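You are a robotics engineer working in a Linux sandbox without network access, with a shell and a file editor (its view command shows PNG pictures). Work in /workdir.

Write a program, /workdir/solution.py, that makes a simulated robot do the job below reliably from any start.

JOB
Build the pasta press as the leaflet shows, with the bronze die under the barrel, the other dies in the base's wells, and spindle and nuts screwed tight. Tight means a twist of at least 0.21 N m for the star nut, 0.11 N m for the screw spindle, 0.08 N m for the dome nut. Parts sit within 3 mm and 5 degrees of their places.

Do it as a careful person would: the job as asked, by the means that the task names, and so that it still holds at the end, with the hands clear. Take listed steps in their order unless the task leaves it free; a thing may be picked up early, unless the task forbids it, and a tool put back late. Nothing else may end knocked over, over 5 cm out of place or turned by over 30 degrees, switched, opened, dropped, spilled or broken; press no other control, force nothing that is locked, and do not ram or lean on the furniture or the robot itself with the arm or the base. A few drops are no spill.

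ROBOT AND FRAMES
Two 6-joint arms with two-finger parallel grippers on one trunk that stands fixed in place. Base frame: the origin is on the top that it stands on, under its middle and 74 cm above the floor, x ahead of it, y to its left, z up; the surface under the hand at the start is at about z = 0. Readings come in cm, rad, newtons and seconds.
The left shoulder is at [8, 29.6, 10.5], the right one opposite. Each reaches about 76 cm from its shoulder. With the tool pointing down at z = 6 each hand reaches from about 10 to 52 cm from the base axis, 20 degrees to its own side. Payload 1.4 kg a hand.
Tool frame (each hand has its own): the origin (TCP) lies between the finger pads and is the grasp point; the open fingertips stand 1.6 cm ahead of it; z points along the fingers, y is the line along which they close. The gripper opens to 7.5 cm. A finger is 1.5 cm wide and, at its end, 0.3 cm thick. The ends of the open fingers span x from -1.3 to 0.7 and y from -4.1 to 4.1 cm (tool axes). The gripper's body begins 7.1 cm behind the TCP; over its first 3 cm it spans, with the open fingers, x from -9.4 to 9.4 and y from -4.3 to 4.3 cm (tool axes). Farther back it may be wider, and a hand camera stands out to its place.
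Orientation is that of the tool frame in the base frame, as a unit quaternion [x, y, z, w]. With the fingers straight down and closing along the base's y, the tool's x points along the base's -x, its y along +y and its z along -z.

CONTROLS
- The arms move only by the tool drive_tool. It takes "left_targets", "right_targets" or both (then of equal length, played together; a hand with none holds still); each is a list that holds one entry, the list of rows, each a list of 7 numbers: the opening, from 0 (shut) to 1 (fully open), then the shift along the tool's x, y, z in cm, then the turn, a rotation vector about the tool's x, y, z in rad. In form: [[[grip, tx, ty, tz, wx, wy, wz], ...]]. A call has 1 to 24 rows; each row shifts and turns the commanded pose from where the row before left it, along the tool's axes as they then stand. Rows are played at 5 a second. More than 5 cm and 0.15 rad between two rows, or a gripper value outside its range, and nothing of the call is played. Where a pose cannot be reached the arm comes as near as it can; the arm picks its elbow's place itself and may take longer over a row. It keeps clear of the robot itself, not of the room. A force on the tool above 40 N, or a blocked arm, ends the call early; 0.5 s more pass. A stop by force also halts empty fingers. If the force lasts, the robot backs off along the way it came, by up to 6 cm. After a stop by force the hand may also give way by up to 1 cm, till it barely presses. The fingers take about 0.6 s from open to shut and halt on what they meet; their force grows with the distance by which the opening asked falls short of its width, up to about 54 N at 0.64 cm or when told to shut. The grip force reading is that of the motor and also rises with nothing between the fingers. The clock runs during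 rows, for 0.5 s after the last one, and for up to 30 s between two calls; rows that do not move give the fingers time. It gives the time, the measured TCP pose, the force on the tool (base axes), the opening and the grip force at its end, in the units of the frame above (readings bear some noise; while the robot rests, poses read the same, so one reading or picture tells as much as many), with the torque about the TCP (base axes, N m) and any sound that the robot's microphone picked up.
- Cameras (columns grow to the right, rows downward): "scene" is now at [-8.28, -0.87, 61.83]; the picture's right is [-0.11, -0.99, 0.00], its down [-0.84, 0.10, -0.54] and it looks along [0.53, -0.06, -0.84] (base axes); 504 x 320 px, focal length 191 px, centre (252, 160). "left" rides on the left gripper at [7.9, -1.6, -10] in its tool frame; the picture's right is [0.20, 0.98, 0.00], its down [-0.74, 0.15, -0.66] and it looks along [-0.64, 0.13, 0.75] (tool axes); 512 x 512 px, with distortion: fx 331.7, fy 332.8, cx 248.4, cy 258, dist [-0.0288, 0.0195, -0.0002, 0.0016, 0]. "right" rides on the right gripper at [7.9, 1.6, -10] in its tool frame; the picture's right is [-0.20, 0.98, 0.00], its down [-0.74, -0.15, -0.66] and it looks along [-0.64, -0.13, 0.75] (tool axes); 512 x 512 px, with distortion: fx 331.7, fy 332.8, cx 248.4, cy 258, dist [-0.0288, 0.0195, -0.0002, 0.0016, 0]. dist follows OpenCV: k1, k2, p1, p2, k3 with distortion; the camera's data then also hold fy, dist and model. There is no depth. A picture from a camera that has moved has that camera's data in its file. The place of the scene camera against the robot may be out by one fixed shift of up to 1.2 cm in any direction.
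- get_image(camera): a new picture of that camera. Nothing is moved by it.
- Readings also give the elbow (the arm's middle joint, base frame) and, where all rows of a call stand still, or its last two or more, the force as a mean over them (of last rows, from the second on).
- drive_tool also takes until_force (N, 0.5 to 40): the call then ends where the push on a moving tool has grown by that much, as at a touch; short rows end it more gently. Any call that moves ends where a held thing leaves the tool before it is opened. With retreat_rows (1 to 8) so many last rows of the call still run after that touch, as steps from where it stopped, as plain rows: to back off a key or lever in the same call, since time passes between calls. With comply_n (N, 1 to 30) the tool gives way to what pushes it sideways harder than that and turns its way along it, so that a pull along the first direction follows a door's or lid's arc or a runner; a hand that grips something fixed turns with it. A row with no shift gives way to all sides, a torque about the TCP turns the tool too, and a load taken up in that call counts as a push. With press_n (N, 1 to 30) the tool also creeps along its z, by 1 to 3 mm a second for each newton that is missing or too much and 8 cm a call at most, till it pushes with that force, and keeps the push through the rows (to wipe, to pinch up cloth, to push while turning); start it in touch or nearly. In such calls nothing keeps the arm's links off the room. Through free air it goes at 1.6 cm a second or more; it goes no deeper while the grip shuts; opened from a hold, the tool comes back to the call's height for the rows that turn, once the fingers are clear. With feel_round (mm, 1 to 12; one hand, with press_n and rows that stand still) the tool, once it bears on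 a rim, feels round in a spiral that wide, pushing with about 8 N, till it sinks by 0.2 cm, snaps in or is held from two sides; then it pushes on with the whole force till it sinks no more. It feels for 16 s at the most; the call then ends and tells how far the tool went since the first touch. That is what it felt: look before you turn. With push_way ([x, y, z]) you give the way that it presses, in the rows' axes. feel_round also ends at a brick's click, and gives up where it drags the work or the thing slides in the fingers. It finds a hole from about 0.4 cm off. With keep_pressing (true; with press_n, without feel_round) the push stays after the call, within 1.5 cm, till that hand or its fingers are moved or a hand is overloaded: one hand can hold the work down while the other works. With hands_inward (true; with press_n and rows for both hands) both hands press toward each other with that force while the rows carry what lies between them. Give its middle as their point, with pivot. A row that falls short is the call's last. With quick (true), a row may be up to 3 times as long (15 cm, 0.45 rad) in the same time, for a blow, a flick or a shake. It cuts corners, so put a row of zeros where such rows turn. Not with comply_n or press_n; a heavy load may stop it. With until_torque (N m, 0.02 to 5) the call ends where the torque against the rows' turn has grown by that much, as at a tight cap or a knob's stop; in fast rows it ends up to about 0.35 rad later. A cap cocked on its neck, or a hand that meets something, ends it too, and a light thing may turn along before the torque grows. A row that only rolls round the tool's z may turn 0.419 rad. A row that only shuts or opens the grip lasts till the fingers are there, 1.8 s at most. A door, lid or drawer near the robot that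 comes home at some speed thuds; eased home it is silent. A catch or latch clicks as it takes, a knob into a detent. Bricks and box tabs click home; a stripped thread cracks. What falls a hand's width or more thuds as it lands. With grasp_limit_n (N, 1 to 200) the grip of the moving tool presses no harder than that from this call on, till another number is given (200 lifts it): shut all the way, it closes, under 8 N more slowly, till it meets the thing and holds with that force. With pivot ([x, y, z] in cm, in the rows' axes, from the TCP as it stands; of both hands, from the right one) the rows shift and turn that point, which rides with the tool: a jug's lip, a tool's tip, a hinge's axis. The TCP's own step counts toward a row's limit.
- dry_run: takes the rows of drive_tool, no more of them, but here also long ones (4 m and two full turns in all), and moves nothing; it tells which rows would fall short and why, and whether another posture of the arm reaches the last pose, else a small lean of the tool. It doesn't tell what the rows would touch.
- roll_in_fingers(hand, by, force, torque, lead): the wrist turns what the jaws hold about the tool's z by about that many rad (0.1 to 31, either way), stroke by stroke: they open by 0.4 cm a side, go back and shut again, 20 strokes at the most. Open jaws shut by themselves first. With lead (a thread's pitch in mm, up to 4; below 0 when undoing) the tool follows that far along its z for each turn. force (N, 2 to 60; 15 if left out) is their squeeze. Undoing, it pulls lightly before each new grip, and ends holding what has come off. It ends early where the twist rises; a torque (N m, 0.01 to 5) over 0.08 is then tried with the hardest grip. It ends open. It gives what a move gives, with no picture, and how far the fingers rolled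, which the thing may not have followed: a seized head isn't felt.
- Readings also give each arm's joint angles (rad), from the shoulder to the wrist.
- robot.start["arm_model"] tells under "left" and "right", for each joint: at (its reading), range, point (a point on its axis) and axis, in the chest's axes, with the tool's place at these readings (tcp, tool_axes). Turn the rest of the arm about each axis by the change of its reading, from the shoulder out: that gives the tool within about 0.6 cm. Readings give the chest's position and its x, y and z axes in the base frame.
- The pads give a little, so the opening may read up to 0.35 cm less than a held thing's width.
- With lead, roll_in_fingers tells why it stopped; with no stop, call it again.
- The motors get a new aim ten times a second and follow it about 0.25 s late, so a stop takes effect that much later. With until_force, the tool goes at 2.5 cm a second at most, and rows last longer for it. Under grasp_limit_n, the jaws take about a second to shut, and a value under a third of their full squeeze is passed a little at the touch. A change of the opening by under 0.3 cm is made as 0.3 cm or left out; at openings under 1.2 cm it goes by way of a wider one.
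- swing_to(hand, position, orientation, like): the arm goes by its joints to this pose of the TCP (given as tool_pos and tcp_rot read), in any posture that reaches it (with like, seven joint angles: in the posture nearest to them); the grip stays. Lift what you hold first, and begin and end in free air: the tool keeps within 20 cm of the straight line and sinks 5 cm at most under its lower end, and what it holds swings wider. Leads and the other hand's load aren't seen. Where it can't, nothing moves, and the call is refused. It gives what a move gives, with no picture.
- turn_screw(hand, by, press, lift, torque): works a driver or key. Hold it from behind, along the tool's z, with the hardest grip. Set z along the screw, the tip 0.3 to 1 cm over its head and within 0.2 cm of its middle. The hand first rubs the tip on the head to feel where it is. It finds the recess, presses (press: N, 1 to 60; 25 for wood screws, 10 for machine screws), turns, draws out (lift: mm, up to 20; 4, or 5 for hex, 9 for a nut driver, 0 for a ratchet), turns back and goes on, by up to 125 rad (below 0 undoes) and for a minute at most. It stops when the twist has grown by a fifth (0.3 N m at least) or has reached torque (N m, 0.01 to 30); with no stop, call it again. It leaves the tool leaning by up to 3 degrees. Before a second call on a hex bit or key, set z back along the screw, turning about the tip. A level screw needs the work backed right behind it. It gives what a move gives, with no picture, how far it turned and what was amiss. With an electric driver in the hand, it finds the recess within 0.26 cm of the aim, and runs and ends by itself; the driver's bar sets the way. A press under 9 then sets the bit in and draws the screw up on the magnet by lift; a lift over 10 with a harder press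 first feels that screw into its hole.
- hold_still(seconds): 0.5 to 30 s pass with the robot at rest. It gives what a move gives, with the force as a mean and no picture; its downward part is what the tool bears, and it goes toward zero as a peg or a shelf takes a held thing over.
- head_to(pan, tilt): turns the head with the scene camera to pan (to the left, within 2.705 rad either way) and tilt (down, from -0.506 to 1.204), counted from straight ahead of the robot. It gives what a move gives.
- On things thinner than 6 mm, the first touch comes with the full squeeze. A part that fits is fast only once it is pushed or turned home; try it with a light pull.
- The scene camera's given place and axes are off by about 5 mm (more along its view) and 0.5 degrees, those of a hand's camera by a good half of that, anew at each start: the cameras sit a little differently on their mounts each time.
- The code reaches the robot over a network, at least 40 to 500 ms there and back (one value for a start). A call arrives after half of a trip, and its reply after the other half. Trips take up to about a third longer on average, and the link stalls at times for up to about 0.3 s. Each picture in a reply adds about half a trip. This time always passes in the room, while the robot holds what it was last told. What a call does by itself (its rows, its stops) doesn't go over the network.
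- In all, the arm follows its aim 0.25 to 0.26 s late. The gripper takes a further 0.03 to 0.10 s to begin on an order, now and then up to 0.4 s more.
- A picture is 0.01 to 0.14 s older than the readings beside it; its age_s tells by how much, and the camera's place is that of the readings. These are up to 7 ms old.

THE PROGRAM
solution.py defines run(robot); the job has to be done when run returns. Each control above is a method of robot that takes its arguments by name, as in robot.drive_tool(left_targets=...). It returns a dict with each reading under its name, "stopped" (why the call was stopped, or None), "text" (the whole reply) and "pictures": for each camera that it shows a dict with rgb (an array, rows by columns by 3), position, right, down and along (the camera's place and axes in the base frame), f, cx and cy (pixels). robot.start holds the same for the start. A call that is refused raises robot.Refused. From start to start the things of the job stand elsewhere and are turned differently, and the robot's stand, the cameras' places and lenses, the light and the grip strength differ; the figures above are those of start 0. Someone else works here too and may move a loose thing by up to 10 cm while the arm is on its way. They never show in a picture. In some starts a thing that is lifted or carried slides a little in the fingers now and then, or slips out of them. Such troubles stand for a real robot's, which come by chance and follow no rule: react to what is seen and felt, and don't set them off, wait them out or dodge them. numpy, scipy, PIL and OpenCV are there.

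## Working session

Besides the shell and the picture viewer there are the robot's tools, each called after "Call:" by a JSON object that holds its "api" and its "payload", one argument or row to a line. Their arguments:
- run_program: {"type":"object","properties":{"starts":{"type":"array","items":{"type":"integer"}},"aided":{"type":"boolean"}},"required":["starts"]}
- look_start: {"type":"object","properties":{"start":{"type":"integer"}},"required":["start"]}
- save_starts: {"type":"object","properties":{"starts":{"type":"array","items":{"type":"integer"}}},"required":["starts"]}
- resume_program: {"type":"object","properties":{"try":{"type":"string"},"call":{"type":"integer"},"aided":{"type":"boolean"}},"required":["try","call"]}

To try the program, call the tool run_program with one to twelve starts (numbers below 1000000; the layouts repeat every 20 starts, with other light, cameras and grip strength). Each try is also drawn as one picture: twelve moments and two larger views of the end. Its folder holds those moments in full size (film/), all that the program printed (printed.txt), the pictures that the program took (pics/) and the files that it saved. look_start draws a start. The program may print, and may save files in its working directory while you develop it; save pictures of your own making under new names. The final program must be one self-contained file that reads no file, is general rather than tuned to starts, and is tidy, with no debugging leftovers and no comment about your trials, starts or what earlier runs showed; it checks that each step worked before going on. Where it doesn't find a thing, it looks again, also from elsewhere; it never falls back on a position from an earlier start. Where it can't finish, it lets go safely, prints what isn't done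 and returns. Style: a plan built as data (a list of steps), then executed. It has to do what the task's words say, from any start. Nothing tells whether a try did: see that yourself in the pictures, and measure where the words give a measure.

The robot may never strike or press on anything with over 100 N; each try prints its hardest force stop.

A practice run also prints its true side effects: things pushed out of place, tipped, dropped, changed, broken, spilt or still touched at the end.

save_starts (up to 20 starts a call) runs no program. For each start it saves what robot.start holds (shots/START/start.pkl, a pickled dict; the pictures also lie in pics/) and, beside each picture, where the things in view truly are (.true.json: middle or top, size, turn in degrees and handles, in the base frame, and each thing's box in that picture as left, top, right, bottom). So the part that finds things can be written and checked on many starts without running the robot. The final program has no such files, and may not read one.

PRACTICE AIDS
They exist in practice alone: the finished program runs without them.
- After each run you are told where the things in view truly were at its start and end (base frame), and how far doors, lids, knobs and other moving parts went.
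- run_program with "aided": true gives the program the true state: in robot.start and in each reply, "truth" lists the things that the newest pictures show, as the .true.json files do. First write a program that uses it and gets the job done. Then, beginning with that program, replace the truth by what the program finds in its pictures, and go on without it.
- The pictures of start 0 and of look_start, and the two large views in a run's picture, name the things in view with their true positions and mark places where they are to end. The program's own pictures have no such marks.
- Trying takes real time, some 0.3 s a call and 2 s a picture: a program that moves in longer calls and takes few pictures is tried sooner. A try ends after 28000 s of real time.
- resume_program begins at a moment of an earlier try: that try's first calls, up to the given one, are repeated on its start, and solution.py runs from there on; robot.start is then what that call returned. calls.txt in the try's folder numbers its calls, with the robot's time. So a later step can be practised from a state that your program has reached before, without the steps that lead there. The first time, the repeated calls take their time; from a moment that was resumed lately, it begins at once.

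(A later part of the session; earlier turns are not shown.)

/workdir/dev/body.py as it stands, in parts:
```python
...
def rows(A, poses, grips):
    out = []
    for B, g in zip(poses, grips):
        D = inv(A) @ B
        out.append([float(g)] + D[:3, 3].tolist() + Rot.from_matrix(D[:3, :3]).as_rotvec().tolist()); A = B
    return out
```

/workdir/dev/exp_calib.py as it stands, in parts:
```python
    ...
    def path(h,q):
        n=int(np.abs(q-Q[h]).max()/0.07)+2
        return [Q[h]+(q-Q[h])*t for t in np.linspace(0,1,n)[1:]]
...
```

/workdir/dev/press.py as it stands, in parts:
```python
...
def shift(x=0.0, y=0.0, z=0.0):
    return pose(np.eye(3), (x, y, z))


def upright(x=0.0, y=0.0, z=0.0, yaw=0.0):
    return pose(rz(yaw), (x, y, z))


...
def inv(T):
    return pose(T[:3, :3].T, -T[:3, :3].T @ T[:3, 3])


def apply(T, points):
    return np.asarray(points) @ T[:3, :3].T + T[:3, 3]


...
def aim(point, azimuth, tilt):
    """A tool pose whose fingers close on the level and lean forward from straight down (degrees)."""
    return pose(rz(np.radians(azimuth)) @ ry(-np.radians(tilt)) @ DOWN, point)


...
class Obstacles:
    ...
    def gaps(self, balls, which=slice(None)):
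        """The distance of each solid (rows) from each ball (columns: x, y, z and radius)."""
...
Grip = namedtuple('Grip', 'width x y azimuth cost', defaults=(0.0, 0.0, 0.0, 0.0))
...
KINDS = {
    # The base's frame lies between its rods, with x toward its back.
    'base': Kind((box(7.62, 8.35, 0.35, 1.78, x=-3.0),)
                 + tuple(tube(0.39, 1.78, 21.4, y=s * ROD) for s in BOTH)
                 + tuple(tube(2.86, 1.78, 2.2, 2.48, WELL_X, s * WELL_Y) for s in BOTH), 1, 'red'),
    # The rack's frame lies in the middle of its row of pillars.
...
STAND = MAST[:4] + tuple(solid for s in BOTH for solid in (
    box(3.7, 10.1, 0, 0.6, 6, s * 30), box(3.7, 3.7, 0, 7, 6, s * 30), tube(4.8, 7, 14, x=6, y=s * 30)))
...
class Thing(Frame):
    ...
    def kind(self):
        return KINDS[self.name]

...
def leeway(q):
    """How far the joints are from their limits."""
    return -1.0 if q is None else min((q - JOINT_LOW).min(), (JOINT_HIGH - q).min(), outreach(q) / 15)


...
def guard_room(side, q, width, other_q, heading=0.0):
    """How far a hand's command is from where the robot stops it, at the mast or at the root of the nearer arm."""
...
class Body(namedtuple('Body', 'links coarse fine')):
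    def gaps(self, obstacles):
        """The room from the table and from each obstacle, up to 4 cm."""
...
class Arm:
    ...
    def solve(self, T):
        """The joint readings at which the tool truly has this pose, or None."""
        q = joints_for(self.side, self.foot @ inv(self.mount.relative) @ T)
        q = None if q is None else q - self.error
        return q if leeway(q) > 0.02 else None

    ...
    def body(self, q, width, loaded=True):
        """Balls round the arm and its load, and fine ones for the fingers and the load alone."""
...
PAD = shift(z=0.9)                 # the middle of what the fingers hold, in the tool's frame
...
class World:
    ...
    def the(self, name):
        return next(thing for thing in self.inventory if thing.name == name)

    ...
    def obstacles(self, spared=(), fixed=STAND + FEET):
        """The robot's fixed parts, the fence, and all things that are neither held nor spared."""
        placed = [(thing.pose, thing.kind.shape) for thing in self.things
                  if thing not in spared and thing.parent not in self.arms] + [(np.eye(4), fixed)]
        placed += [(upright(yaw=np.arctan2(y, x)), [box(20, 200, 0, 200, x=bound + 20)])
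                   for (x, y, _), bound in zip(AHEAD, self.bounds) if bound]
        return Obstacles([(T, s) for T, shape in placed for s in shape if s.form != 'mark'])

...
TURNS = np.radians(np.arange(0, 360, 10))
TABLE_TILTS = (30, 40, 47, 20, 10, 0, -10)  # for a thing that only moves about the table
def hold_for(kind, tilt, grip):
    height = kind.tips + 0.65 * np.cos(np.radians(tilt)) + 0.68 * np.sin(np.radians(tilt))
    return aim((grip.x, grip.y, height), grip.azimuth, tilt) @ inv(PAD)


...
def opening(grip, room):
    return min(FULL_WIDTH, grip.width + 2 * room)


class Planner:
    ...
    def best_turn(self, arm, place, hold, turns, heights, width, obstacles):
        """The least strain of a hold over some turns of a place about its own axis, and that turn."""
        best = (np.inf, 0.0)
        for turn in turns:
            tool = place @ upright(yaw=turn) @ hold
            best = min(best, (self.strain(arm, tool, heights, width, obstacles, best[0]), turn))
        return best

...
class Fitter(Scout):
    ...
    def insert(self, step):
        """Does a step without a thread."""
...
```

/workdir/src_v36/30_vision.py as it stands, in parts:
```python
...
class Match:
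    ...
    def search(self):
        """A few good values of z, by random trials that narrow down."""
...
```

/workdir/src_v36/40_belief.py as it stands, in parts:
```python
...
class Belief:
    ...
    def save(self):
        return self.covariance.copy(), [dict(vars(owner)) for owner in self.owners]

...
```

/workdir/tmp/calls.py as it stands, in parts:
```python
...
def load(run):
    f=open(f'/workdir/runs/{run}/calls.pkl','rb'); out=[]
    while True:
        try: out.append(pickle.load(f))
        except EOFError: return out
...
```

View /workdir/runs/036_start503/film.png

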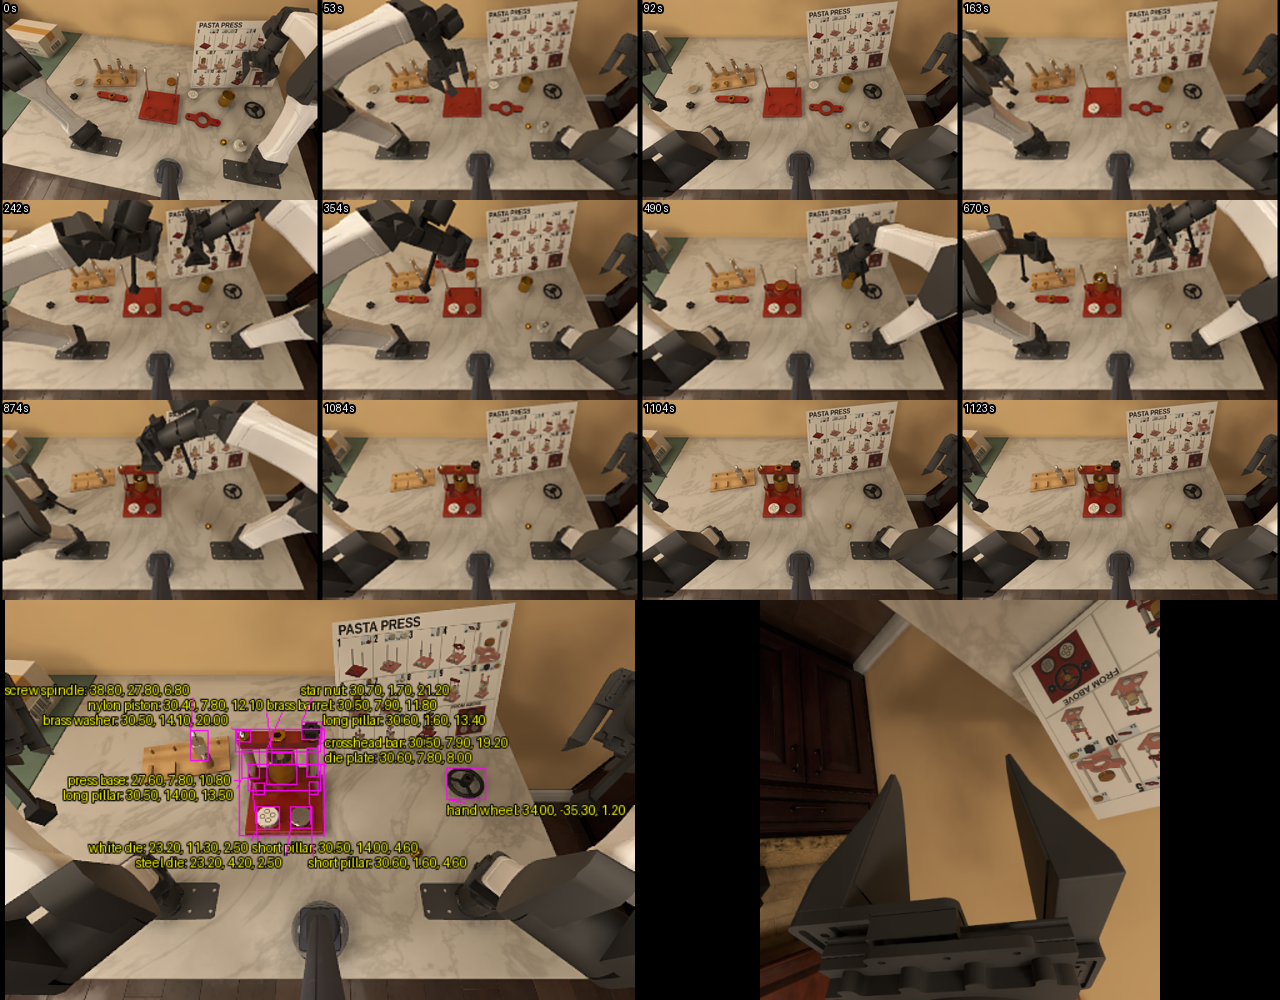

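```bash
cd /workdir; pkill -f monte.py; python3 - <<'E'
import re,ast
for l in open('/workdir/tmp/monte0.txt'):
    if 'Stopped' in l or 'CRASH' in l:
        seed=l.split()[0]; m=re.search(r"fitting the ([a-z ]+) failed",l)
        first=open(f'/workdir/tmp/w/monte{seed}.txt').readline(); L=ast.literal_eval(first)
        print(l[:22],m.group(1),[x for x in L if x[0] in (m.group(1),'base')])
E
grep -v "Stopped" tmp/monte0.txt | grep -v "\] {}$" | cut -c1-300; grep -n "^[0-9]* [0-9]* cpu [0-9]* \(grasp\|STEP\)" tmp/w/oracle3.txt | tail -n 14; ls runs/036_start503/pics | grep json | tr '\n' ' ' | cut -c1-3000
```

```text
2 from 16 sim 1241 cpu die plate [('base', [38.6, 10.3], -5), ('die plate', [20.8, -6.8], 6)]
6 from 8 sim 1436 cpu  dome nut [('base', [32.4, 12.0], 9), ('dome nut', [15.1, -32.5], -78)]
20 from 17 sim 1461 cp dome nut [('base', [36.7, 11.6], 6), ('dome nut', [12.9, -36.2], -66)]
30 from 2 sim 1443 cpu dome nut [('base', [27.4, 13.5], -13), ('dome nut', [14.7, -28.7], -54)]
40 from 11 sim 1318 cp wheel [('base', [35.1, -15.6], 31), ('wheel', [72.2, -40.4], 65)]
45 from 18 sim 583 cpu crosshead [('base', [33.6, 8.6], -14), ('crosshead', [14.5, 26.3], -13)]
51 from 7 sim 1457 cpu dome nut [('base', [31.9, 8.3], 1), ('dome nut', [14.8, -31.4], -49)]
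53 from 15 sim 600 cpu crosshead [('base', [29.8, 7.9], -1), ('crosshead', [14.7, 24.6], -15)]
57 from 1 sim 911 cpu  star nut [('base', [34.5, 9.2], 3), ('star nut', [11.1, 52.2], 6), ('star nut', [13.7, 36.7], 3)]
188:314 616 cpu 33 STEP 11 washer
189:314 616 cpu 34 grasp left 2.467517330802466 35 False
202:341 663 cpu 35 STEP 12 washer
203:341 663 cpu 35 grasp left 2.484614662497182 35 False
215:365 699 cpu 37 STEP 13 star nut
216:365 699 cpu 37 grasp left 1.058159613728523 35 False
253:464 900 cpu 41 STEP 14 star nut
254:464 900 cpu 41 grasp left 1.191623776571709 35 False
291:564 1099 cpu 45 STEP 15 spindle
292:564 1099 cpu 46 grasp left 0.9726565756972742 50 False
330:668 1310 cpu 50 STEP 16 wheel
331:668 1310 cpu 50 grasp right 0.40393846531804317 47 False
344:697 1361 cpu 52 STEP 17 dome nut
345:697 1361 cpu 52 grasp left 1.2146823503291768 45 False
000_left.json 000_right.json 000_scene.json 008_scene.json 011_left.json 015_left.json 018_left.json 022_right.json 025_right.json 031_right.json 035_scene.json 037_left.json 040_right.json 043_right.json 054_right.json 055_left.json 058_right.json 059_left.json 061_right.json 062_left.json 065_right.json 066_left.json 071_left.json 074_left.json 089_left.json 090_right.json 095_left.json 096_right.json 100_left.json 101_right.json 103_left.json 104_right.json 107_left.json 108_right.json 112_left.json 115_left.json 126_left.json 127_right.json 130_left.json 131_right.json 133_left.json 134_right.json 136_left.json 137_right.json 144_left.json 145_right.json 150_left.json 153_left.json 161_left.json 162_right.json 165_left.json 166_right.json 168_left.json 169_right.json 176_left.json 177_right.json 182_left.json 185_left.json 195_left.json 196_right.json 201_left.json 202_right.json 207_left.json 208_right.json 210_left.json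 211_right.json 217_left.json 218_right.json 221_left.json 224_left.json 238_left.json 239_right.json 243_left.json 244_right.json 246_left.json 247_right.json 251_left.json 252_right.json 254_right.json 257_right.json 269_right.json 270_left.json 275_right.json 276_left.json 278_right.json 279_left.json 283_right.json 284_left.json 290_left.json 294_left.json 306_left.json 307_right.json 312_left.json 313_right.json 315_left.json 316_right.json 318_left.json 319_right.json 324_left.json 325_right.json 329_left.json 332_left.json 345_left.json 346_right.json 350_left.json 351_right.json 353_left.json 354_right.json 359_left.json 360_right.json 363_left.json 367_left.json 376_left.json 377_right.json 380_left.json 381_right.json 383_left.json 384_right.json 390_left.json 391_right.json 393_left.json 396_left.json 408_left.json 409_right.json 414_left.json 415_right.json 417_left.json 418_right.json 420_left.json 421_right.json 426_left.json 427_right.json 430_left.json 433_left.json 443_left.json 444_right.json 448_left.json 449_right.json 451_left.json 452_right.json 456_left.json 457_right.json 461_left.json 464_left.json 470_left.json 471_right.json 474_left.json 475_right.json 477_left.json 478_right.json 481_left.json 482_right.json 484_left.json 487_left.json 497_left.json 498_right.json 501_left.json 502_right.json 504_left.json 505_right.json 509_left.json 510_right.json 516_right.json 536_right.json 557_right.json 583_right.json 587_scene.json 588_scene.json 589_scene.json 590_scene.json 591_scene.json 
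```

```bash
cd /workdir; cat > tmp/feas.py <<'E'
"""where can a kind be grasped on the bare table at all? feas.py KIND"""
import sys,pickle
sys.path.insert(0,'/workdir/dev')
import press
from press import *
job,tag=pickle.load(open('/workdir/runs/035_start406/st/522.pkl','rb'))
w=job.world; P=job.planner; name=sys.argv[1]; side=int(sys.argv[2]); kind=KINDS[name]; th=w.the(name); th.parent=None
w.bounds[:]=0; obst=w.obstacles(w.things)
xs=np.arange(4,27,2); ys=np.arange(10,54,2)*side
print('    ',' '.join(f'{y:3d}' for y in ys))
for x in xs[::-1]:
    row=[]
    for y in ys:
        src=upright(x,y,0,0.3)
        if obst.gaps(np.insert(apply(src,kind.skin),3,0,1)).min()<0.3: row.append('  #'); continue
        best=np.inf
        turns=TURNS[::len(TURNS)//kind.fold] if kind.fold else TURNS
        for tilt in TABLE_TILTS:
            for arm in w.arms:
                for grip in kind.grips+kind.spare:
                    hold=shift(z=max(0.15-kind.tips,0))@hold_for(kind,tilt,grip)
                    best=min(best,P.best_turn(arm,src,hold,turns,(0,5),opening(grip,.8),obst)[0])
            if best<1: break
        row.append('  -' if best==np.inf else f'{min(best,9.9):3.1f}')
    print(f'{x:3d} ',' '.join(row),flush=True)
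E
export OMP_NUM_THREADS=1; python3 tmp/feas.py 'star nut' 1 > tmp/f1.txt & python3 tmp/feas.py 'dome nut' -1 > tmp/f2.txt; wait; cat tmp/f1.txt tmp/f2.txt
```

```text
      10  12  14  16  18  20  22  24  26  28  30  32  34  36  38  40  42  44  46  48  50  52
 26  0.0 0.0 0.0 0.0 0.0 0.0 0.0 0.1 0.2 0.1 0.1 0.1 0.1 0.1 0.1 0.1 0.0 0.0 0.0 0.0 0.0 0.0
 24  0.0 0.0 0.0 0.0 0.0 0.0 0.0 0.1 0.2 0.1 0.1 0.1 0.1 0.2 0.1 0.1 0.1 0.1 0.0 0.0 0.0 0.0
 22  0.0 0.0 0.0 0.0 0.0 0.0 0.0 0.0 0.2 0.2 0.3 0.2 0.2 0.2 0.1 0.1 0.1 0.1 0.1 0.0 0.0 0.0
 20  0.0 0.0 0.0 0.0 0.0 0.0 0.0 0.0 0.5 0.1 0.3 0.6 0.7 0.3 0.3 0.1 0.1 0.1 0.1 0.0 0.0 0.0
 18  0.0 0.0 0.0 0.0 0.0 0.0 0.3 0.7 0.3 0.8 0.6 0.4 0.5 0.4 0.3 0.2 0.2 0.1 0.1 0.1 0.0 0.0
 16  0.0 0.0 0.0 0.1 0.2 0.2 0.5 0.3 0.4   -   -   - 1.8 2.0 0.4 0.6 0.3 0.3 0.2 0.1 0.1 0.1
 14  0.0 0.0 0.0 0.1 0.9 1.0 0.3 2.0 1.6   -   -   -   -   -   - 0.4 0.3 0.7 0.2 0.1 0.1 0.1
 12  0.0 0.0 0.0 0.5 0.9 0.4 1.2   -   -   -   -   -   -   -   -   - 0.8 0.4 0.5 0.1 0.1 0.1
 10  0.0 0.0 0.1 0.8   #   #   #   #   #   #   #   #   #   #   #   # 2.9 0.7 0.5 0.2 0.1 0.1
  8  0.0 0.0 0.3 0.6   #   #   #   #   #   #   #   #   #   #   #   #   # 0.3 1.0 0.2 0.1 0.1
  6  0.1 0.1 0.4 0.8   #   #   #   #   #   #   #   #   #   #   #   #   # 0.3 0.5 0.2 0.1 0.1
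  4  0.2 0.1 0.5 0.6   #   #   #   #   #   #   #   #   #   #   #   #   # 0.6 0.6 0.2 0.1 0.1
     -10 -12 -14 -16 -18 -20 -22 -24 -26 -28 -30 -32 -34 -36 -38 -40 -42 -44 -46 -48 -50 -52
 26  0.0 0.0 0.0 0.0 0.0 0.0 0.0 0.1 0.1 0.1 0.1 0.1 0.1 0.1 0.1 0.0 0.0 0.0 0.0 0.0 0.0 0.0
 24  0.0 0.0 0.0 0.0 0.0 0.0 0.0 0.0 0.1 0.1 0.1 0.1 0.1 0.1 0.1 0.1 0.1 0.0 0.0 0.0 0.0 0.0
 22  0.0 0.0 0.0 0.0 0.0 0.0 0.0 0.0 0.2 0.2 0.2 0.2 0.1 0.1 0.1 0.1 0.1 0.1 0.0 0.0 0.0 0.0
 20  0.0 0.0 0.0 0.0 0.0 0.0 0.0 0.1 0.3 0.3 0.4 0.3 0.3 0.2 0.2 0.1 0.1 0.1 0.1 0.0 0.0 0.0
 18  0.0 0.0 0.0 0.0 0.0 0.1 0.1 0.5 0.2 0.7 0.1 0.9 0.4 0.7 0.3 0.2 0.1 0.1 0.1 0.1 0.0 0.0
 16  0.0 0.0 0.0 0.2 0.2 0.3 0.7 0.6 1.2 2.7   - 2.4 1.4 0.5 0.3 0.4 0.2 0.2 0.1 0.1 0.0 0.0
 14  0.0 0.0 0.1 0.2 0.8 0.2 0.3 2.1   -   -   -   -   -   - 2.4 0.5 0.1 0.4 0.2 0.1 0.0 0.0
 12  0.0 0.0 0.1 0.8 0.8 0.2 2.2   -   -   -   -   -   -   -   - 1.0 0.3 0.3 0.3 0.1 0.1 0.0
 10  0.0 0.0 0.2 0.7 1.4   #   #   #   #   #   #   #   #   #   #   #   - 0.9 0.4 0.2 0.1 0.1
  8  0.0 0.0 0.6 1.0   -   #   #   #   #   #   #   #   #   #   #   #   - 0.5 0.7 0.2 0.1 0.1
  6  0.1 0.1 0.6 0.5   -   #   #   #   #   #   #   #   #   #   #   #   - 0.7 0.8 0.2 0.1 0.1
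  4  0.2 0.1 0.5 1.0   -   #   #   #   #   #   #   #   #   #   #   #   - 0.4 0.6 0.2 0.1 0.1
```

```bash
cd /workdir; python3 - <<'E'
from PIL import Image
d='runs/036_start503/pics/'
names=['008_scene','011_left','015_left','035_scene','037_left','591_scene']
im=Image.new('RGB',(1536,1024))
for k,n in enumerate(names): im.paste(Image.open(d+n+'.png'),(512*(k%3),512*(k//3)))
im.save('tmp/m503.png')
E
cat dev/cfg.json; head -n 45 runs/036_start503/calls.txt | tr '\n' ';'
```

```text
{}
1 4.2 s drive_tool;2 8.4 s drive_tool;3 11.4 s drive_tool;4 15.0 s drive_tool;5 16.2 s head_to;6 16.2 s get_image;7 39.0 s drive_tool;8 39.1 s get_image;9 45.6 s drive_tool;10 46.9 s drive_tool;11 47.0 s get_image;12 53.4 s drive_tool;13 53.5 s get_image;14 60.0 s drive_tool;15 64.6 s drive_tool;16 64.6 s get_image;17 69.4 s drive_tool;18 69.5 s get_image;19 76.3 s drive_tool;20 80.7 s drive_tool;21 81.5 s swing_to;22 81.5 s get_image;23 88.0 s drive_tool;24 91.9 s drive_tool;25 92.0 s get_image;26 96.9 s drive_tool;27 97.0 s get_image;28 103.0 s drive_tool;29 103.0 s get_image;30 104.4 s drive_tool;31 106.0 s drive_tool;32 106.1 s get_image;33 108.7 s drive_tool;34 111.0 s drive_tool;35 112.5 s drive_tool;36 114.7 s drive_tool;37 120.5 s drive_tool;38 123.7 s drive_tool;39 128.5 s drive_tool;40 128.6 s get_image;41 128.7 s get_image;42 131.5 s drive_tool;43 131.5 s get_image;44 131.7 s get_image;45 133.5 s drive_tool;
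```

View /workdir/tmp/m503.png

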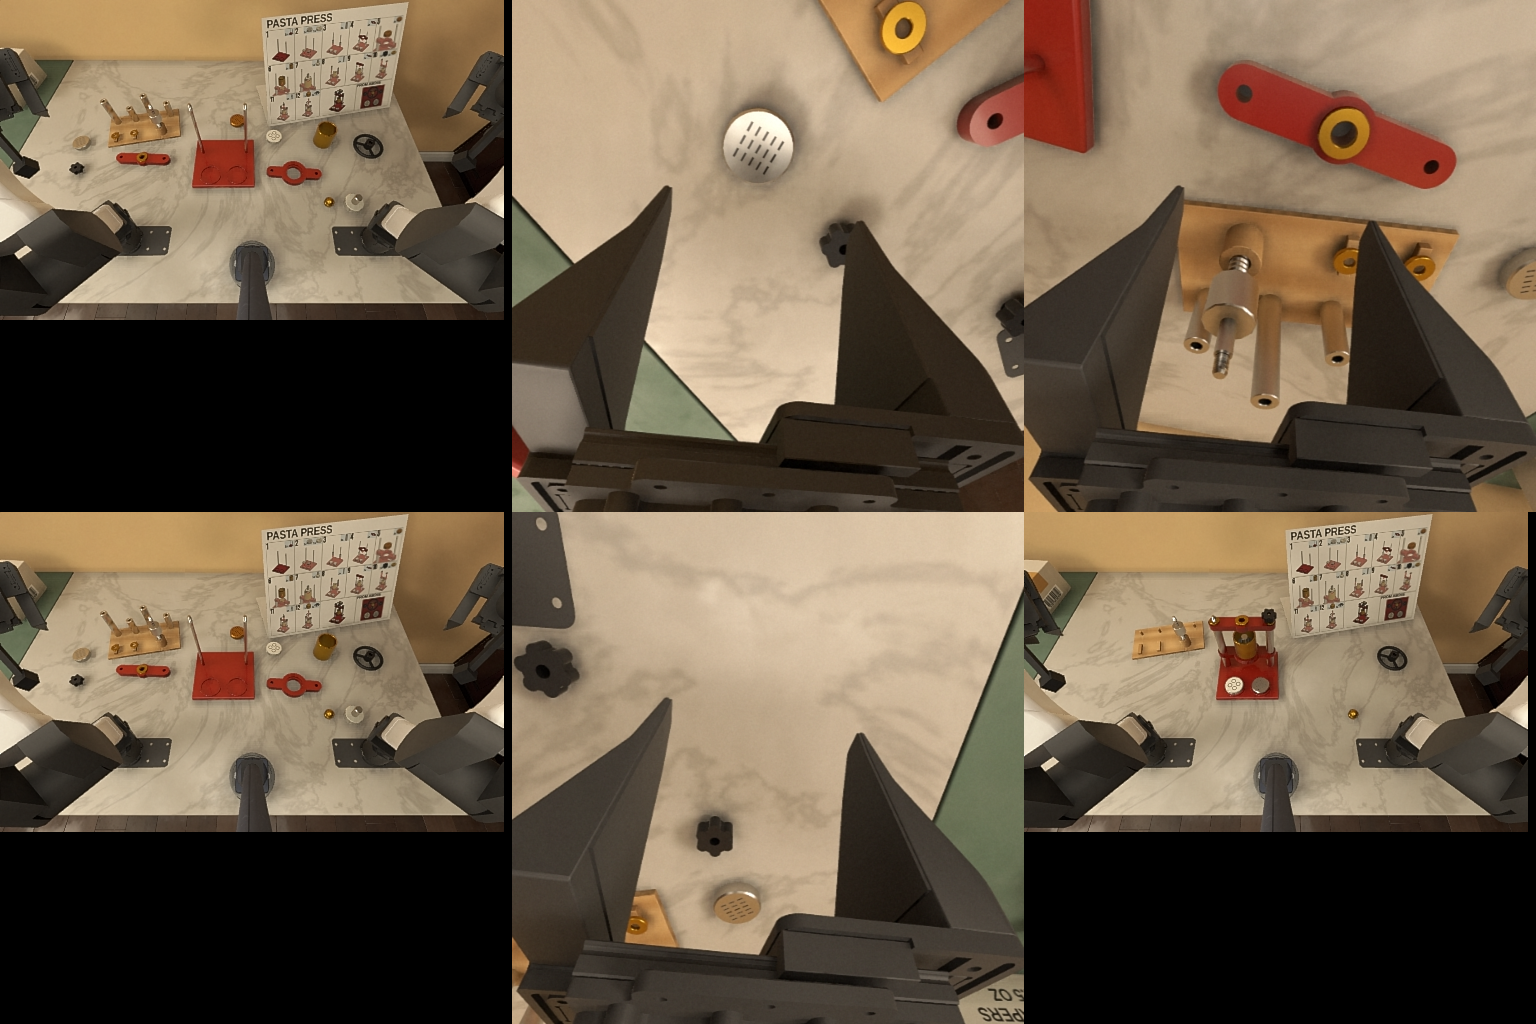

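```bash
cd /workdir; cat > tmp/loc.py <<'E'
import sys,json,pickle
sys.path.insert(0,'/workdir/dev')
from press import *
from PIL import Image
def ray(name,u,v,z):
    p=json.load(open(f'/workdir/runs/036_start503/pics/{name}.json')); p=p.get('camera',p)
    K=np.array([[p['f'],0,p['cx']],[0,p.get('fy',p['f']),p['cy']],[0,0,1]]); x,y=cv2.undistortPoints(np.array([[[u,v]]],float),K,np.array(p.get('dist',[0]*5),float))[0,0]
    d=x*np.array(p['right'])+y*np.array(p['down'])+np.array(p['along']); e=np.array(p['position']); return (e+d*(z-e[2])/d[2]).round(1)
print('nut2',ray('037_left',32,158,2.0),'nut1',ray('037_left',202,319,2.0),'plate corner',ray('037_left',64,113,.6),'hole',ray('037_left',45,91,.6),ray('037_left',29,12,.6))
print('nut2',ray('011_left',505,317,2.0),'nut1',ray('011_left',327,247,2.0))
E
python3 tmp/loc.py
```

```text
nut2 [12.1 37.   2. ] nut1 [24.1 48.7  2. ] plate corner [ 9.3 38.8  0.6] hole [ 8.1 37.8  0.6] [ 4.  37.5  0.6]
nut2 [12.  35.8  2. ] nut1 [26. 48.  2.]
```

```bash
cd /workdir; cat > tmp/why.py <<'E'
import sys,pickle
sys.path.insert(0,'/workdir/dev')
import press
from press import *
np.set_printoptions(precision=2,suppress=True,linewidth=170)
job,tag=pickle.load(open('/workdir/runs/035_start406/st/522.pkl','rb'))
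w=job.world; P=job.planner; kind=KINDS['star nut']; w.bounds[:]=0; obst=w.obstacles(w.things); arm=w.arms[0]
x,y=map(float,sys.argv[1:3]); rows=[]
for tilt in range(-50,51,5):
    for az in range(0,360,5):
        tool=upright(x,y,0,np.radians(az))@hold_for(kind,tilt,Grip(2.9)); res=[]
        for h in (0,2,5):
            q=arm.solve(shift(z=h)@tool)
            if q is None: break
            b=arm.body(q,4.5,False); res.append([leeway(q),b.gaps(obst).min(),b.elbow_room,guard_room(arm.side,q,4.5,arm.partner.rest)]); q0=q if h==0 else q0
        else:
            r=np.array(res); m=r.min(0); rows.append((min(10*(m[0]-.06),m[1]-.03,m[2]-.5,m[3]+.3),tilt,az,r[0],m,q0))
rows.sort(key=lambda r:-r[0])
for r in rows[:22]: print(f'{r[0]:.2f} tilt {r[1]} az {r[2]} low',r[3],'all',r[4],'q',r[5])
E
python3 tmp/why.py 12.8 37.8; echo; python3 tmp/why.py 13.5 31;  sed -n 1,60p tmp/foot3.py
```

```text
-0.36 tilt -25 az 350 low [ 0.5  -0.16  0.14  0.56] all [ 0.26 -0.16  0.14  0.56] q [-0.33 -0.08  2.52  1.03  1.81 -0.51]
-0.40 tilt -30 az 345 low [ 0.5  -0.26  0.25  0.54] all [ 0.25 -0.26  0.1   0.54] q [-0.25  0.    2.51  1.04  1.85 -0.49]
-0.40 tilt -15 az 355 low [ 0.49 -0.35  0.28  1.01] all [ 0.27 -0.35  0.1   0.86] q [-0.46 -0.27  2.56  1.02  1.73 -0.57]
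-0.49 tilt -35 az 345 low [ 0.49 -0.36  0.11  0.12] all [ 0.24 -0.36  0.01  0.12] q [-0.22  0.11  2.48  1.05  1.87 -0.44]
-0.50 tilt -35 az 340 low [ 0.5  -0.36  0.29  0.47] all [ 0.25 -0.36 -0.    0.47] q [-0.16  0.09  2.51  1.04  1.88 -0.47]
-0.52 tilt -30 az 350 low [ 0.49 -0.26 -0.02  0.12] all [ 0.25 -0.26 -0.02  0.12] q [-0.3   0.02  2.49  1.04  1.83 -0.46]
-0.54 tilt -20 az 355 low [ 0.51 -0.04 -0.04  0.53] all [ 0.27 -0.04 -0.04  0.53] q [-0.42 -0.16  2.53  1.03  1.77 -0.52]
-0.54 tilt -20 az 350 low [ 0.5  -0.04  0.43  1.05] all [ 0.26 -0.04 -0.04  0.7 ] q [-0.37 -0.19  2.55  1.02  1.78 -0.56]
-0.59 tilt -40 az 335 low [ 0.49 -0.56  0.25  0.34] all [ 0.24 -0.56 -0.08  0.34] q [-0.07  0.17  2.5   1.04  1.92 -0.45]
-0.59 tilt -40 az 340 low [ 0.48 -0.56  0.11  0.06] all [ 0.24 -0.56 -0.06  0.06] q [-0.13  0.19  2.47  1.05  1.9  -0.42]
-0.61 tilt -40 az 55 low [ 0.37 -0.56 -0.01 -0.46] all [ 0.16 -0.56 -0.11 -0.78] q [-0.97  0.37  2.26  1.17  1.61 -0.04]
-0.67 tilt -25 az 345 low [ 0.51 -0.16  0.52  1.01] all [ 0.26 -0.16 -0.17  0.52] q [-0.28 -0.11  2.54  1.03  1.82 -0.54]
-0.69 tilt -40 az 60 low [ 0.37 -0.56  0.17 -0.52] all [ 0.16 -0.56  0.08 -0.99] q [-1.02  0.37  2.26  1.17  1.59 -0.02]
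-0.70 tilt -40 az 345 low [ 0.47 -0.56 -0.06 -0.17] all [ 0.23 -0.56 -0.2  -0.17] q [-0.19  0.21  2.45  1.06  1.89 -0.4 ]
-0.70 tilt -35 az 350 low [ 0.48 -0.36 -0.05 -0.19] all [ 0.24 -0.36 -0.2  -0.19] q [-0.27  0.13  2.46  1.06  1.85 -0.42]
-0.73 tilt -25 az 355 low [ 0.5  -0.16 -0.23  0.07] all [ 0.26 -0.16 -0.23  0.07] q [-0.38 -0.06  2.5   1.04  1.79 -0.47]
-0.77 tilt -40 az 50 low [ 0.37 -0.56 -0.17 -0.29] all [ 0.16 -0.56 -0.27 -0.58] q [-0.91  0.37  2.26  1.17  1.63 -0.07]
-0.78 tilt -30 az 340 low [ 0.51 -0.26  0.54  0.85] all [ 0.25 -0.26 -0.28  0.51] q [-0.19 -0.02  2.53  1.03  1.86 -0.52]
-0.78 tilt -30 az 355 low [ 0.49 -0.26 -0.28 -0.28] all [ 0.24 -0.26 -0.28 -0.28] q [-0.35  0.05  2.47  1.05  1.81 -0.43]
-0.78 tilt -15 az 0 low [ 0.51 -0.75 -0.27  0.44] all [ 0.28 -0.75 -0.27  0.44] q [-0.5  -0.25  2.55  1.02  1.72 -0.53]
-0.79 tilt -10 az 355 low [ 0.47 -0.47  0.02  0.4 ] all [ 0.28 -0.47 -0.29  0.26] q [-0.51 -0.37  2.59  1.02  1.7  -0.63]
-0.80 tilt -35 az 60 low [ 0.4  -0.36 -0.3  -0.6 ] all [ 0.19 -0.36 -0.3  -0.89] q [-1.02  0.27  2.3   1.13  1.59 -0.01]

-0.64 tilt -40 az 65 low [ 0.45 -0.56  0.11 -0.85] all [ 0.2  -0.56 -0.14 -0.86] q [-0.87  0.2   2.49  1.09  1.43  0.17]
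-0.72 tilt -35 az 60 low [ 0.46 -0.36 -0.09 -0.88] all [ 0.21 -0.36 -0.22 -0.89] q [-0.79  0.1   2.51  1.08  1.46  0.18]
-0.83 tilt -40 az 60 low [ 0.44 -0.56 -0.07 -1.13] all [ 0.2  -0.56 -0.26 -1.13] q [-0.8   0.21  2.47  1.09  1.45  0.15]
-0.88 tilt -25 az 55 low [ 0.47 -0.16 -0.32 -0.68] all [ 0.21 -0.16 -0.38 -0.71] q [-0.69 -0.12  2.56  1.07  1.49  0.21]
-0.90 tilt -30 az 55 low [ 0.46 -0.26 -0.37 -0.95] all [ 0.21 -0.26 -0.4  -0.97] q [-0.71 -0.    2.53  1.07  1.48  0.18]
-0.92 tilt -30 az 60 low [ 0.46 -0.26 -0.1  -0.61] all [ 0.21 -0.26 -0.42 -0.63] q [-0.77 -0.01  2.54  1.07  1.47  0.2 ]
-0.95 tilt -35 az 55 low [ 0.45 -0.36 -0.3  -1.19] all [ 0.2  -0.36 -0.45 -1.2 ] q [-0.72  0.11  2.49  1.08  1.47  0.16]
-0.96 tilt -35 az 65 low [ 0.46 -0.36  0.11 -0.91] all [ 0.21 -0.36 -0.46 -0.91] q [-0.85  0.09  2.52  1.08  1.44  0.2 ]
-1.01 tilt -40 az 70 low [ 0.46 -0.56  0.28 -1.31] all [ 0.21 -0.56 -0.48 -1.31] q [-0.93  0.19  2.5   1.08  1.42  0.19]
-1.03 tilt -20 az 50 low [ 0.47 -0.04 -0.53 -0.86] all [ 0.22 -0.04 -0.53 -0.86] q [-0.61 -0.22  2.58  1.07  1.51  0.21]
-1.12 tilt -40 az 55 low [ 0.44 -0.56 -0.26 -1.41] all [ 0.2  -0.56 -0.44 -1.42] q [-0.73  0.22  2.46  1.1   1.46  0.14]
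-1.16 tilt -25 az 50 low [ 0.47 -0.16 -0.66 -1.06] all [ 0.21 -0.16 -0.66 -1.08] q [-0.63 -0.11  2.55  1.07  1.5   0.18]
-1.18 tilt -20 az 55 low [ 0.46 -0.04 -0.14 -0.53] all [ 0.21 -0.04 -0.68 -0.76] q [-0.67 -0.23  2.59  1.07  1.5   0.24]
-1.19 tilt -30 az 50 low [ 0.46 -0.26 -0.65 -1.29] all [ 0.21 -0.26 -0.69 -1.32] q [-0.65  0.01  2.52  1.08  1.49  0.16]
-1.22 tilt -35 az 50 low [ 0.45 -0.36 -0.51 -1.51] all [ 0.2  -0.36 -0.69 -1.52] q [-0.66  0.12  2.48  1.09  1.48  0.14]
-1.22 tilt -15 az 45 low [ 0.45 -0.7  -0.72 -1.  ] all [ 0.22 -0.7  -0.72 -1.  ] q [-0.53 -0.33  2.6   1.07  1.53  0.21]
-1.23 tilt -25 az 60 low [ 0.47 -0.16  0.01 -0.74] all [ 0.21 -0.16 -0.73 -0.74] q [-0.75 -0.13  2.57  1.07  1.48  0.23]
-1.28 tilt -30 az 65 low [ 0.47 -0.26  0.16 -1.01] all [ 0.21 -0.26 -0.78 -1.01] q [-0.83 -0.03  2.55  1.07  1.46  0.22]
-1.31 tilt -35 az 70 low [ 0.46 -0.36  0.3  -1.34] all [ 0.21 -0.36 -0.81 -1.34] q [-0.92  0.08  2.53  1.07  1.43  0.22]
-1.34 tilt -15 az 50 low [ 0.44 -0.25 -0.4  -0.83] all [ 0.22 -0.25 -0.84 -0.83] q [-0.59 -0.34  2.61  1.07  1.53  0.24]
-1.39 tilt -40 az 50 low [ 0.43 -0.56 -0.45 -1.68] all [ 0.19 -0.56 -0.63 -1.69] q [-0.67  0.23  2.45  1.1   1.47  0.12]
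-1.42 tilt -10 az 40 low [ 0.43 -1.38 -0.88 -1.46] all [ 0.22 -1.38 -0.92 -1.46] q [-0.46 -0.44  2.63  1.08  1.56  0.2 ]
from looks import *
import re
from scipy.optimize import least_squares
class Rb: pass
rb=Rb(); rb.start=calls('028')[0][2]; w=World(rb); D=[]
for name,own,p,u,az,tilt,width,text,oq in pickle.load(open('../runs/028_start140/probe.pkl','rb')):
    a=w.arms[name=='right']; m=re.search(r'\(row (\d+): ([^;]*); short by ([\d.]+)',text)
    if not m: continue
    row,why,short=int(m[1]),m[2],float(m[3]); r=17-(row-8)+short
    if row<=9 or 'meet' not in why: continue
    T=aim(p+r*u,az,tilt); q=joints_for(a.side,T); a.mount.relative=a.foot; a.offsets.values=-SAG
    fine=np.vstack([(FINGER_POINTS+[0,width/2,0])*[1,s,1] for s in BOTH]+[RAIL_POINTS]); fine=carry(T,np.insert(fine,3,0,1))
    balls=np.vstack([a.link_balls(q)[1][8:],fine]); o=a if own else w.other(a)
    D.append(dict(body='body' in why,own=own,balls=balls,p=p*[1,1,0],T=T,side=o.side,oq=oq,q=q,short=short,width=width,name=name))
if __name__=='__main__':
  B=[d for d in D if d['body']]
  def gap(x,d):
    g=distance(box(x[0],x[1],-5,x[2],x=x[4]),d['balls'][:,:3]-d['p'])-d['balls'][:,3]; return g
  for sel in (B,):
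    r=least_squares(lambda x:[gap(x,d).min()-x[3] for d in sel],[3.7,10,7,2,0],loss='soft_l1',f_scale=.3); print(r.x,np.std(r.fun))
    for d,f in sorted(zip(sel,r.fun),key=lambda t:t[1]):
        k=np.argmin(gap(r.x,d)); print('%.1f'%f,d['name'][0],d['own'],d['short'],(d['balls'][k,:3]-d['p']).round(1),apply(inv(d['T']),d['balls'][k,:3]).round(1),d['width'])
```

```bash
cd /workdir; cat > tmp/feas2.py <<'E'
import sys,pickle
sys.path.insert(0,'/workdir/dev')
import press
from press import *
np.set_printoptions(precision=2,suppress=True,linewidth=170)
job,tag=pickle.load(open('/workdir/runs/035_start406/st/522.pkl','rb'))
w=job.world; P=job.planner; kind=KINDS['star nut']; w.bounds[:]=0; obst=w.obstacles(w.things,fixed=STAND); arm=w.arms[0]
def hold(tilt): t=np.radians(tilt); return aim((0,0,kind.tips+.65*np.cos(t)+.68*abs(np.sin(t))),0,tilt)@inv(PAD)
for x in map(float,sys.argv[1:]):
  for y in (22,25,28,31,34,36,38,40,42):
    rows=[]
    for tilt in range(-60,11,10):
        H=hold(tilt)
        for az in range(-150,151,10):
            tool=upright(x,y,0,np.radians(az))@H; res=[]
            for h in (0,5):
                q=arm.solve(shift(z=h)@tool)
                if leeway(q)<.06: break
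                g=guard_room(arm.side,q,4.5,arm.partner.rest)
                if g<-2: break
                b=arm.body(q,4.5,False); res.append([leeway(q),b.gaps(obst).min(),b.elbow_room,g])
            else:
                r=np.array(res); m=r.min(0); rows.append((min(m[1],m[2]+1.2,m[3]),tilt,az,r[0],m))
    rows.sort(key=lambda r:-r[0])
    print(x,y,*[f'| {r[0]:.2f} tilt {r[1]} az {r[2]} {r[4]}' for r in rows[:3]],flush=True)
E
export OMP_NUM_THREADS=1; python3 tmp/feas2.py 12 16 > tmp/f1.txt & python3 tmp/feas2.py 13 14.5 > tmp/f2.txt; wait; cat tmp/f1.txt tmp/f2.txt | sort -n -s -k1,1
```

```text
12.0 22 | 0.42 tilt -10 az 0 [ 0.27  0.42 -0.28  0.45] | 0.42 tilt -10 az -10 [0.27 0.42 0.55 0.9 ] | 0.42 tilt -20 az -10 [0.24 0.42 1.03 0.68]
12.0 25 | -0.20 tilt -40 az 10 [ 0.16  0.31 -0.61 -0.2 ] | -0.27 tilt -30 az 0 [ 0.18  0.42 -0.27 -0.27] | -0.46 tilt -20 az 0 [ 0.2   0.24 -0.63 -0.46]
12.0 28 | -1.36 tilt -40 az 40 [ 0.16 -0.56 -1.7  -1.36] | -1.40 tilt -40 az 30 [ 0.16 -0.43 -1.06 -1.4 ] | -1.40 tilt -30 az 30 [ 0.16 -0.43 -1.56 -1.4 ]
12.0 31 | -1.70 tilt -20 az 50 [ 0.17 -0.66 -1.17 -1.7 ] | -1.79 tilt -10 az 50 [ 0.17 -1.12 -1.9  -1.79] | -1.80 tilt -50 az 20 [ 0.13 -1.66 -2.07 -1.8 ]
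12.0 34 | -1.55 tilt -20 az -20 [ 0.18 -0.9  -2.09 -1.55] | -1.66 tilt -50 az 40 [ 0.11 -1.66 -1.42 -1.52] | -1.66 tilt -50 az 30 [ 0.11 -1.66 -1.69 -1.13]
12.0 36 | -0.82 tilt -20 az -10 [ 0.21 -0.82 -1.37 -0.65] | -0.95 tilt -30 az -20 [ 0.19  0.16 -1.69 -0.95] | -1.00 tilt -40 az -30 [ 0.18  0.31 -1.95 -1.  ]
12.0 38 | 0.25 tilt -30 az -10 [ 0.22  0.42 -0.3   0.25] | 0.19 tilt -40 az 30 [ 0.14  0.31 -0.9   0.19] | 0.06 tilt -20 az -10 [ 0.24  0.42 -0.75  0.06]
12.0 40 | 0.42 tilt -20 az 0 [0.27 0.42 1.13 0.46] | 0.42 tilt -20 az 10 [0.26 0.42 0.72 0.72] | 0.42 tilt -10 az 0 [0.3  0.42 0.7  0.42]
12.0 42 | 0.43 tilt 0 az 20 [0.38 0.43 1.75 0.87] | 0.43 tilt 0 az 100 [0.4  0.43 1.72 0.65] | 0.42 tilt 0 az 10 [0.37 0.43 2.   0.42]
13.0 22 | 0.42 tilt -10 az 10 [ 0.27  0.42 -0.24  0.52] | 0.42 tilt -10 az -10 [0.29 0.42 1.39 1.82] | 0.42 tilt -10 az 0 [0.28 0.42 0.56 1.22]
13.0 25 | 0.31 tilt -30 az 10 [ 0.19  0.42 -0.14  0.31] | 0.10 tilt -20 az 0 [0.22 0.42 0.31 0.1 ] | 0.07 tilt -40 az 20 [ 0.17  0.31 -0.44  0.07]
13.0 28 | -0.73 tilt -30 az 30 [ 0.17  0.29 -0.84 -0.73] | -0.75 tilt -40 az 40 [ 0.16  0.01 -1.07 -0.75] | -0.85 tilt -20 az 20 [ 0.19 -0.32 -0.61 -0.85]
13.0 31 | -1.06 tilt -30 az 60 [ 0.17  0.01 -0.87 -1.06] | -1.10 tilt -20 az 50 [ 0.19 -0.11 -0.66 -1.1 ] | -1.28 tilt -10 az 50 [ 0.19 -0.57 -1.42 -1.28]
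13.0 34 | -1.10 tilt -40 az 50 [ 0.14  0.31 -1.27 -1.1 ] | -1.10 tilt -40 az 40 [ 0.14  0.31 -1.67 -1.1 ] | -1.17 tilt -40 az 60 [ 0.15  0.31 -0.85 -1.17]
13.0 36 | -0.30 tilt -40 az 30 [ 0.14  0.31 -1.46 -0.3 ] | -0.41 tilt -30 az -20 [ 0.2   0.42 -0.8  -0.41] | -0.46 tilt -40 az 40 [ 0.13  0.31 -1.19 -0.46]
13.0 38 | 0.42 tilt -20 az -10 [0.25 0.42 0.1  1.01] | 0.42 tilt -30 az -20 [ 0.22  0.42 -0.28  0.87] | 0.40 tilt -20 az -20 [ 0.25  0.42 -0.7   0.4 ]
13.0 40 | 0.43 tilt 0 az 0 [0.34 0.43 0.6  1.06] | 0.42 tilt -10 az -20 [0.3  0.42 0.02 0.79] | 0.42 tilt -10 az 0 [0.31 0.42 1.45 1.49]
13.0 42 | 0.43 tilt 10 az 100 [0.44 0.43 2.16 0.48] | 0.43 tilt 0 az 110 [0.39 0.43 3.47 0.64] | 0.43 tilt 0 az 10 [0.38 0.43 2.61 1.48]
14.5 22 | 0.43 tilt 0 az 10 [0.32 0.43 0.16 0.48] | 0.43 tilt 0 az -10 [0.34 0.43 1.49 0.82] | 0.43 tilt 0 az 0 [0.33 0.43 0.82 1.1 ]
14.5 25 | 0.42 tilt -10 az 10 [0.26 0.42 0.41 0.83] | 0.42 tilt -20 az 20 [0.23 0.42 0.08 0.72] | 0.42 tilt -20 az 10 [0.23 0.42 0.85 0.77]
14.5 28 | 0.08 tilt -20 az 30 [ 0.21  0.42 -0.12  0.08] | -0.10 tilt -30 az 40 [ 0.19  0.42 -0.43 -0.1 ] | -0.11 tilt -40 az 40 [ 0.16  0.31 -0.32 -0.11]
14.5 31 | -0.08 tilt -30 az 60 [ 0.19  0.42 -0.29 -0.08] | -0.26 tilt -40 az 70 [ 0.17  0.31 -0.61 -0.26] | -0.30 tilt -20 az 50 [ 0.21  0.42  0.1  -0.3 ]
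14.5 34 | -0.12 tilt -40 az 40 [ 0.14  0.31 -0.59 -0.12] | -0.16 tilt -40 az 30 [ 0.13  0.31 -0.98 -0.16] | -0.16 tilt -40 az 50 [ 0.14  0.31 -0.17 -0.16]
14.5 36 | 0.36 tilt -30 az -30 [ 0.22  0.42 -0.26  0.36] | 0.34 tilt -20 az -20 [ 0.24  0.34 -0.14  0.35] | 0.31 tilt -40 az 50 [0.13 0.31 0.18 0.62]
14.5 38 | 0.42 tilt -10 az -10 [0.3  0.42 0.95 1.61] | 0.42 tilt -10 az -20 [0.29 0.42 0.16 0.91] | 0.42 tilt -20 az -30 [ 0.26  0.42 -0.17  0.87]
14.5 40 | 0.43 tilt 10 az 0 [0.37 0.43 0.69 1.09] | 0.43 tilt 10 az -10 [0.35 0.43 0.22 0.86] | 0.43 tilt 0 az 0 [0.36 0.43 1.71 1.9 ]
14.5 42 | 0.43 tilt 10 az 90 [0.47 0.43 1.64 0.91] | 0.43 tilt 10 az 100 [0.45 0.43 3.16 0.45] | 0.43 tilt 10 az -10 [0.38 0.43 1.63 0.76]
16.0 22 | 0.43 tilt 10 az 40 [ 0.29  0.43 -0.73  0.56] | 0.43 tilt 10 az 30 [ 0.31  0.43 -0.47  0.46] | 0.43 tilt 10 az -110 [ 0.34  0.43 -0.09  0.62]
16.0 25 | 0.43 tilt 0 az 10 [0.32 0.43 0.64 0.52] | 0.42 tilt -10 az 20 [0.28 0.42 1.02 1.63] | 0.42 tilt -10 az 30 [0.28 0.42 0.2  0.92]
16.0 28 | 0.42 tilt -10 az 30 [0.27 0.42 0.67 1.02] | 0.42 tilt -20 az 30 [0.23 0.42 1.04 0.49] | 0.42 tilt -20 az 40 [0.23 0.42 0.35 0.97]
16.0 31 | 0.42 tilt -10 az 50 [0.26 0.42 0.54 0.85] | 0.42 tilt -20 az 60 [0.23 0.42 0.24 0.81] | 0.42 tilt -30 az 70 [ 0.2   0.42 -0.12  0.42]
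16.0 34 | 0.42 tilt -10 az 80 [0.27 0.42 0.32 0.48] | 0.42 tilt -10 az 70 [0.28 0.42 1.14 0.83] | 0.42 tilt -20 az 70 [0.24 0.42 1.45 0.78]
16.0 36 | 0.42 tilt -10 az -30 [0.29 0.42 0.26 0.96] | 0.42 tilt -20 az -40 [ 0.26  0.42 -0.09  1.06] | 0.42 tilt -20 az -30 [0.26 0.42 0.7  1.34]
16.0 38 | 0.43 tilt 10 az 100 [0.36 0.43 0.16 0.49] | 0.43 tilt 10 az 90 [0.38 0.43 0.7  0.46] | 0.43 tilt 10 az -30 [ 0.31  0.43 -0.61  0.46]
16.0 40 | 0.43 tilt 10 az -50 [0.27 0.43 0.38 0.66] | 0.43 tilt 10 az 0 [0.41 0.43 1.81 1.66] | 0.43 tilt 10 az 100 [0.41 0.43 1.85 0.58]
16.0 42 | 0.43 tilt 10 az -40 [0.32 0.43 1.89 1.16] | 0.43 tilt 10 az 120 [0.41 0.43 2.61 1.23] | 0.43 tilt 10 az 90 [0.48 0.43 2.94 1.26]
```

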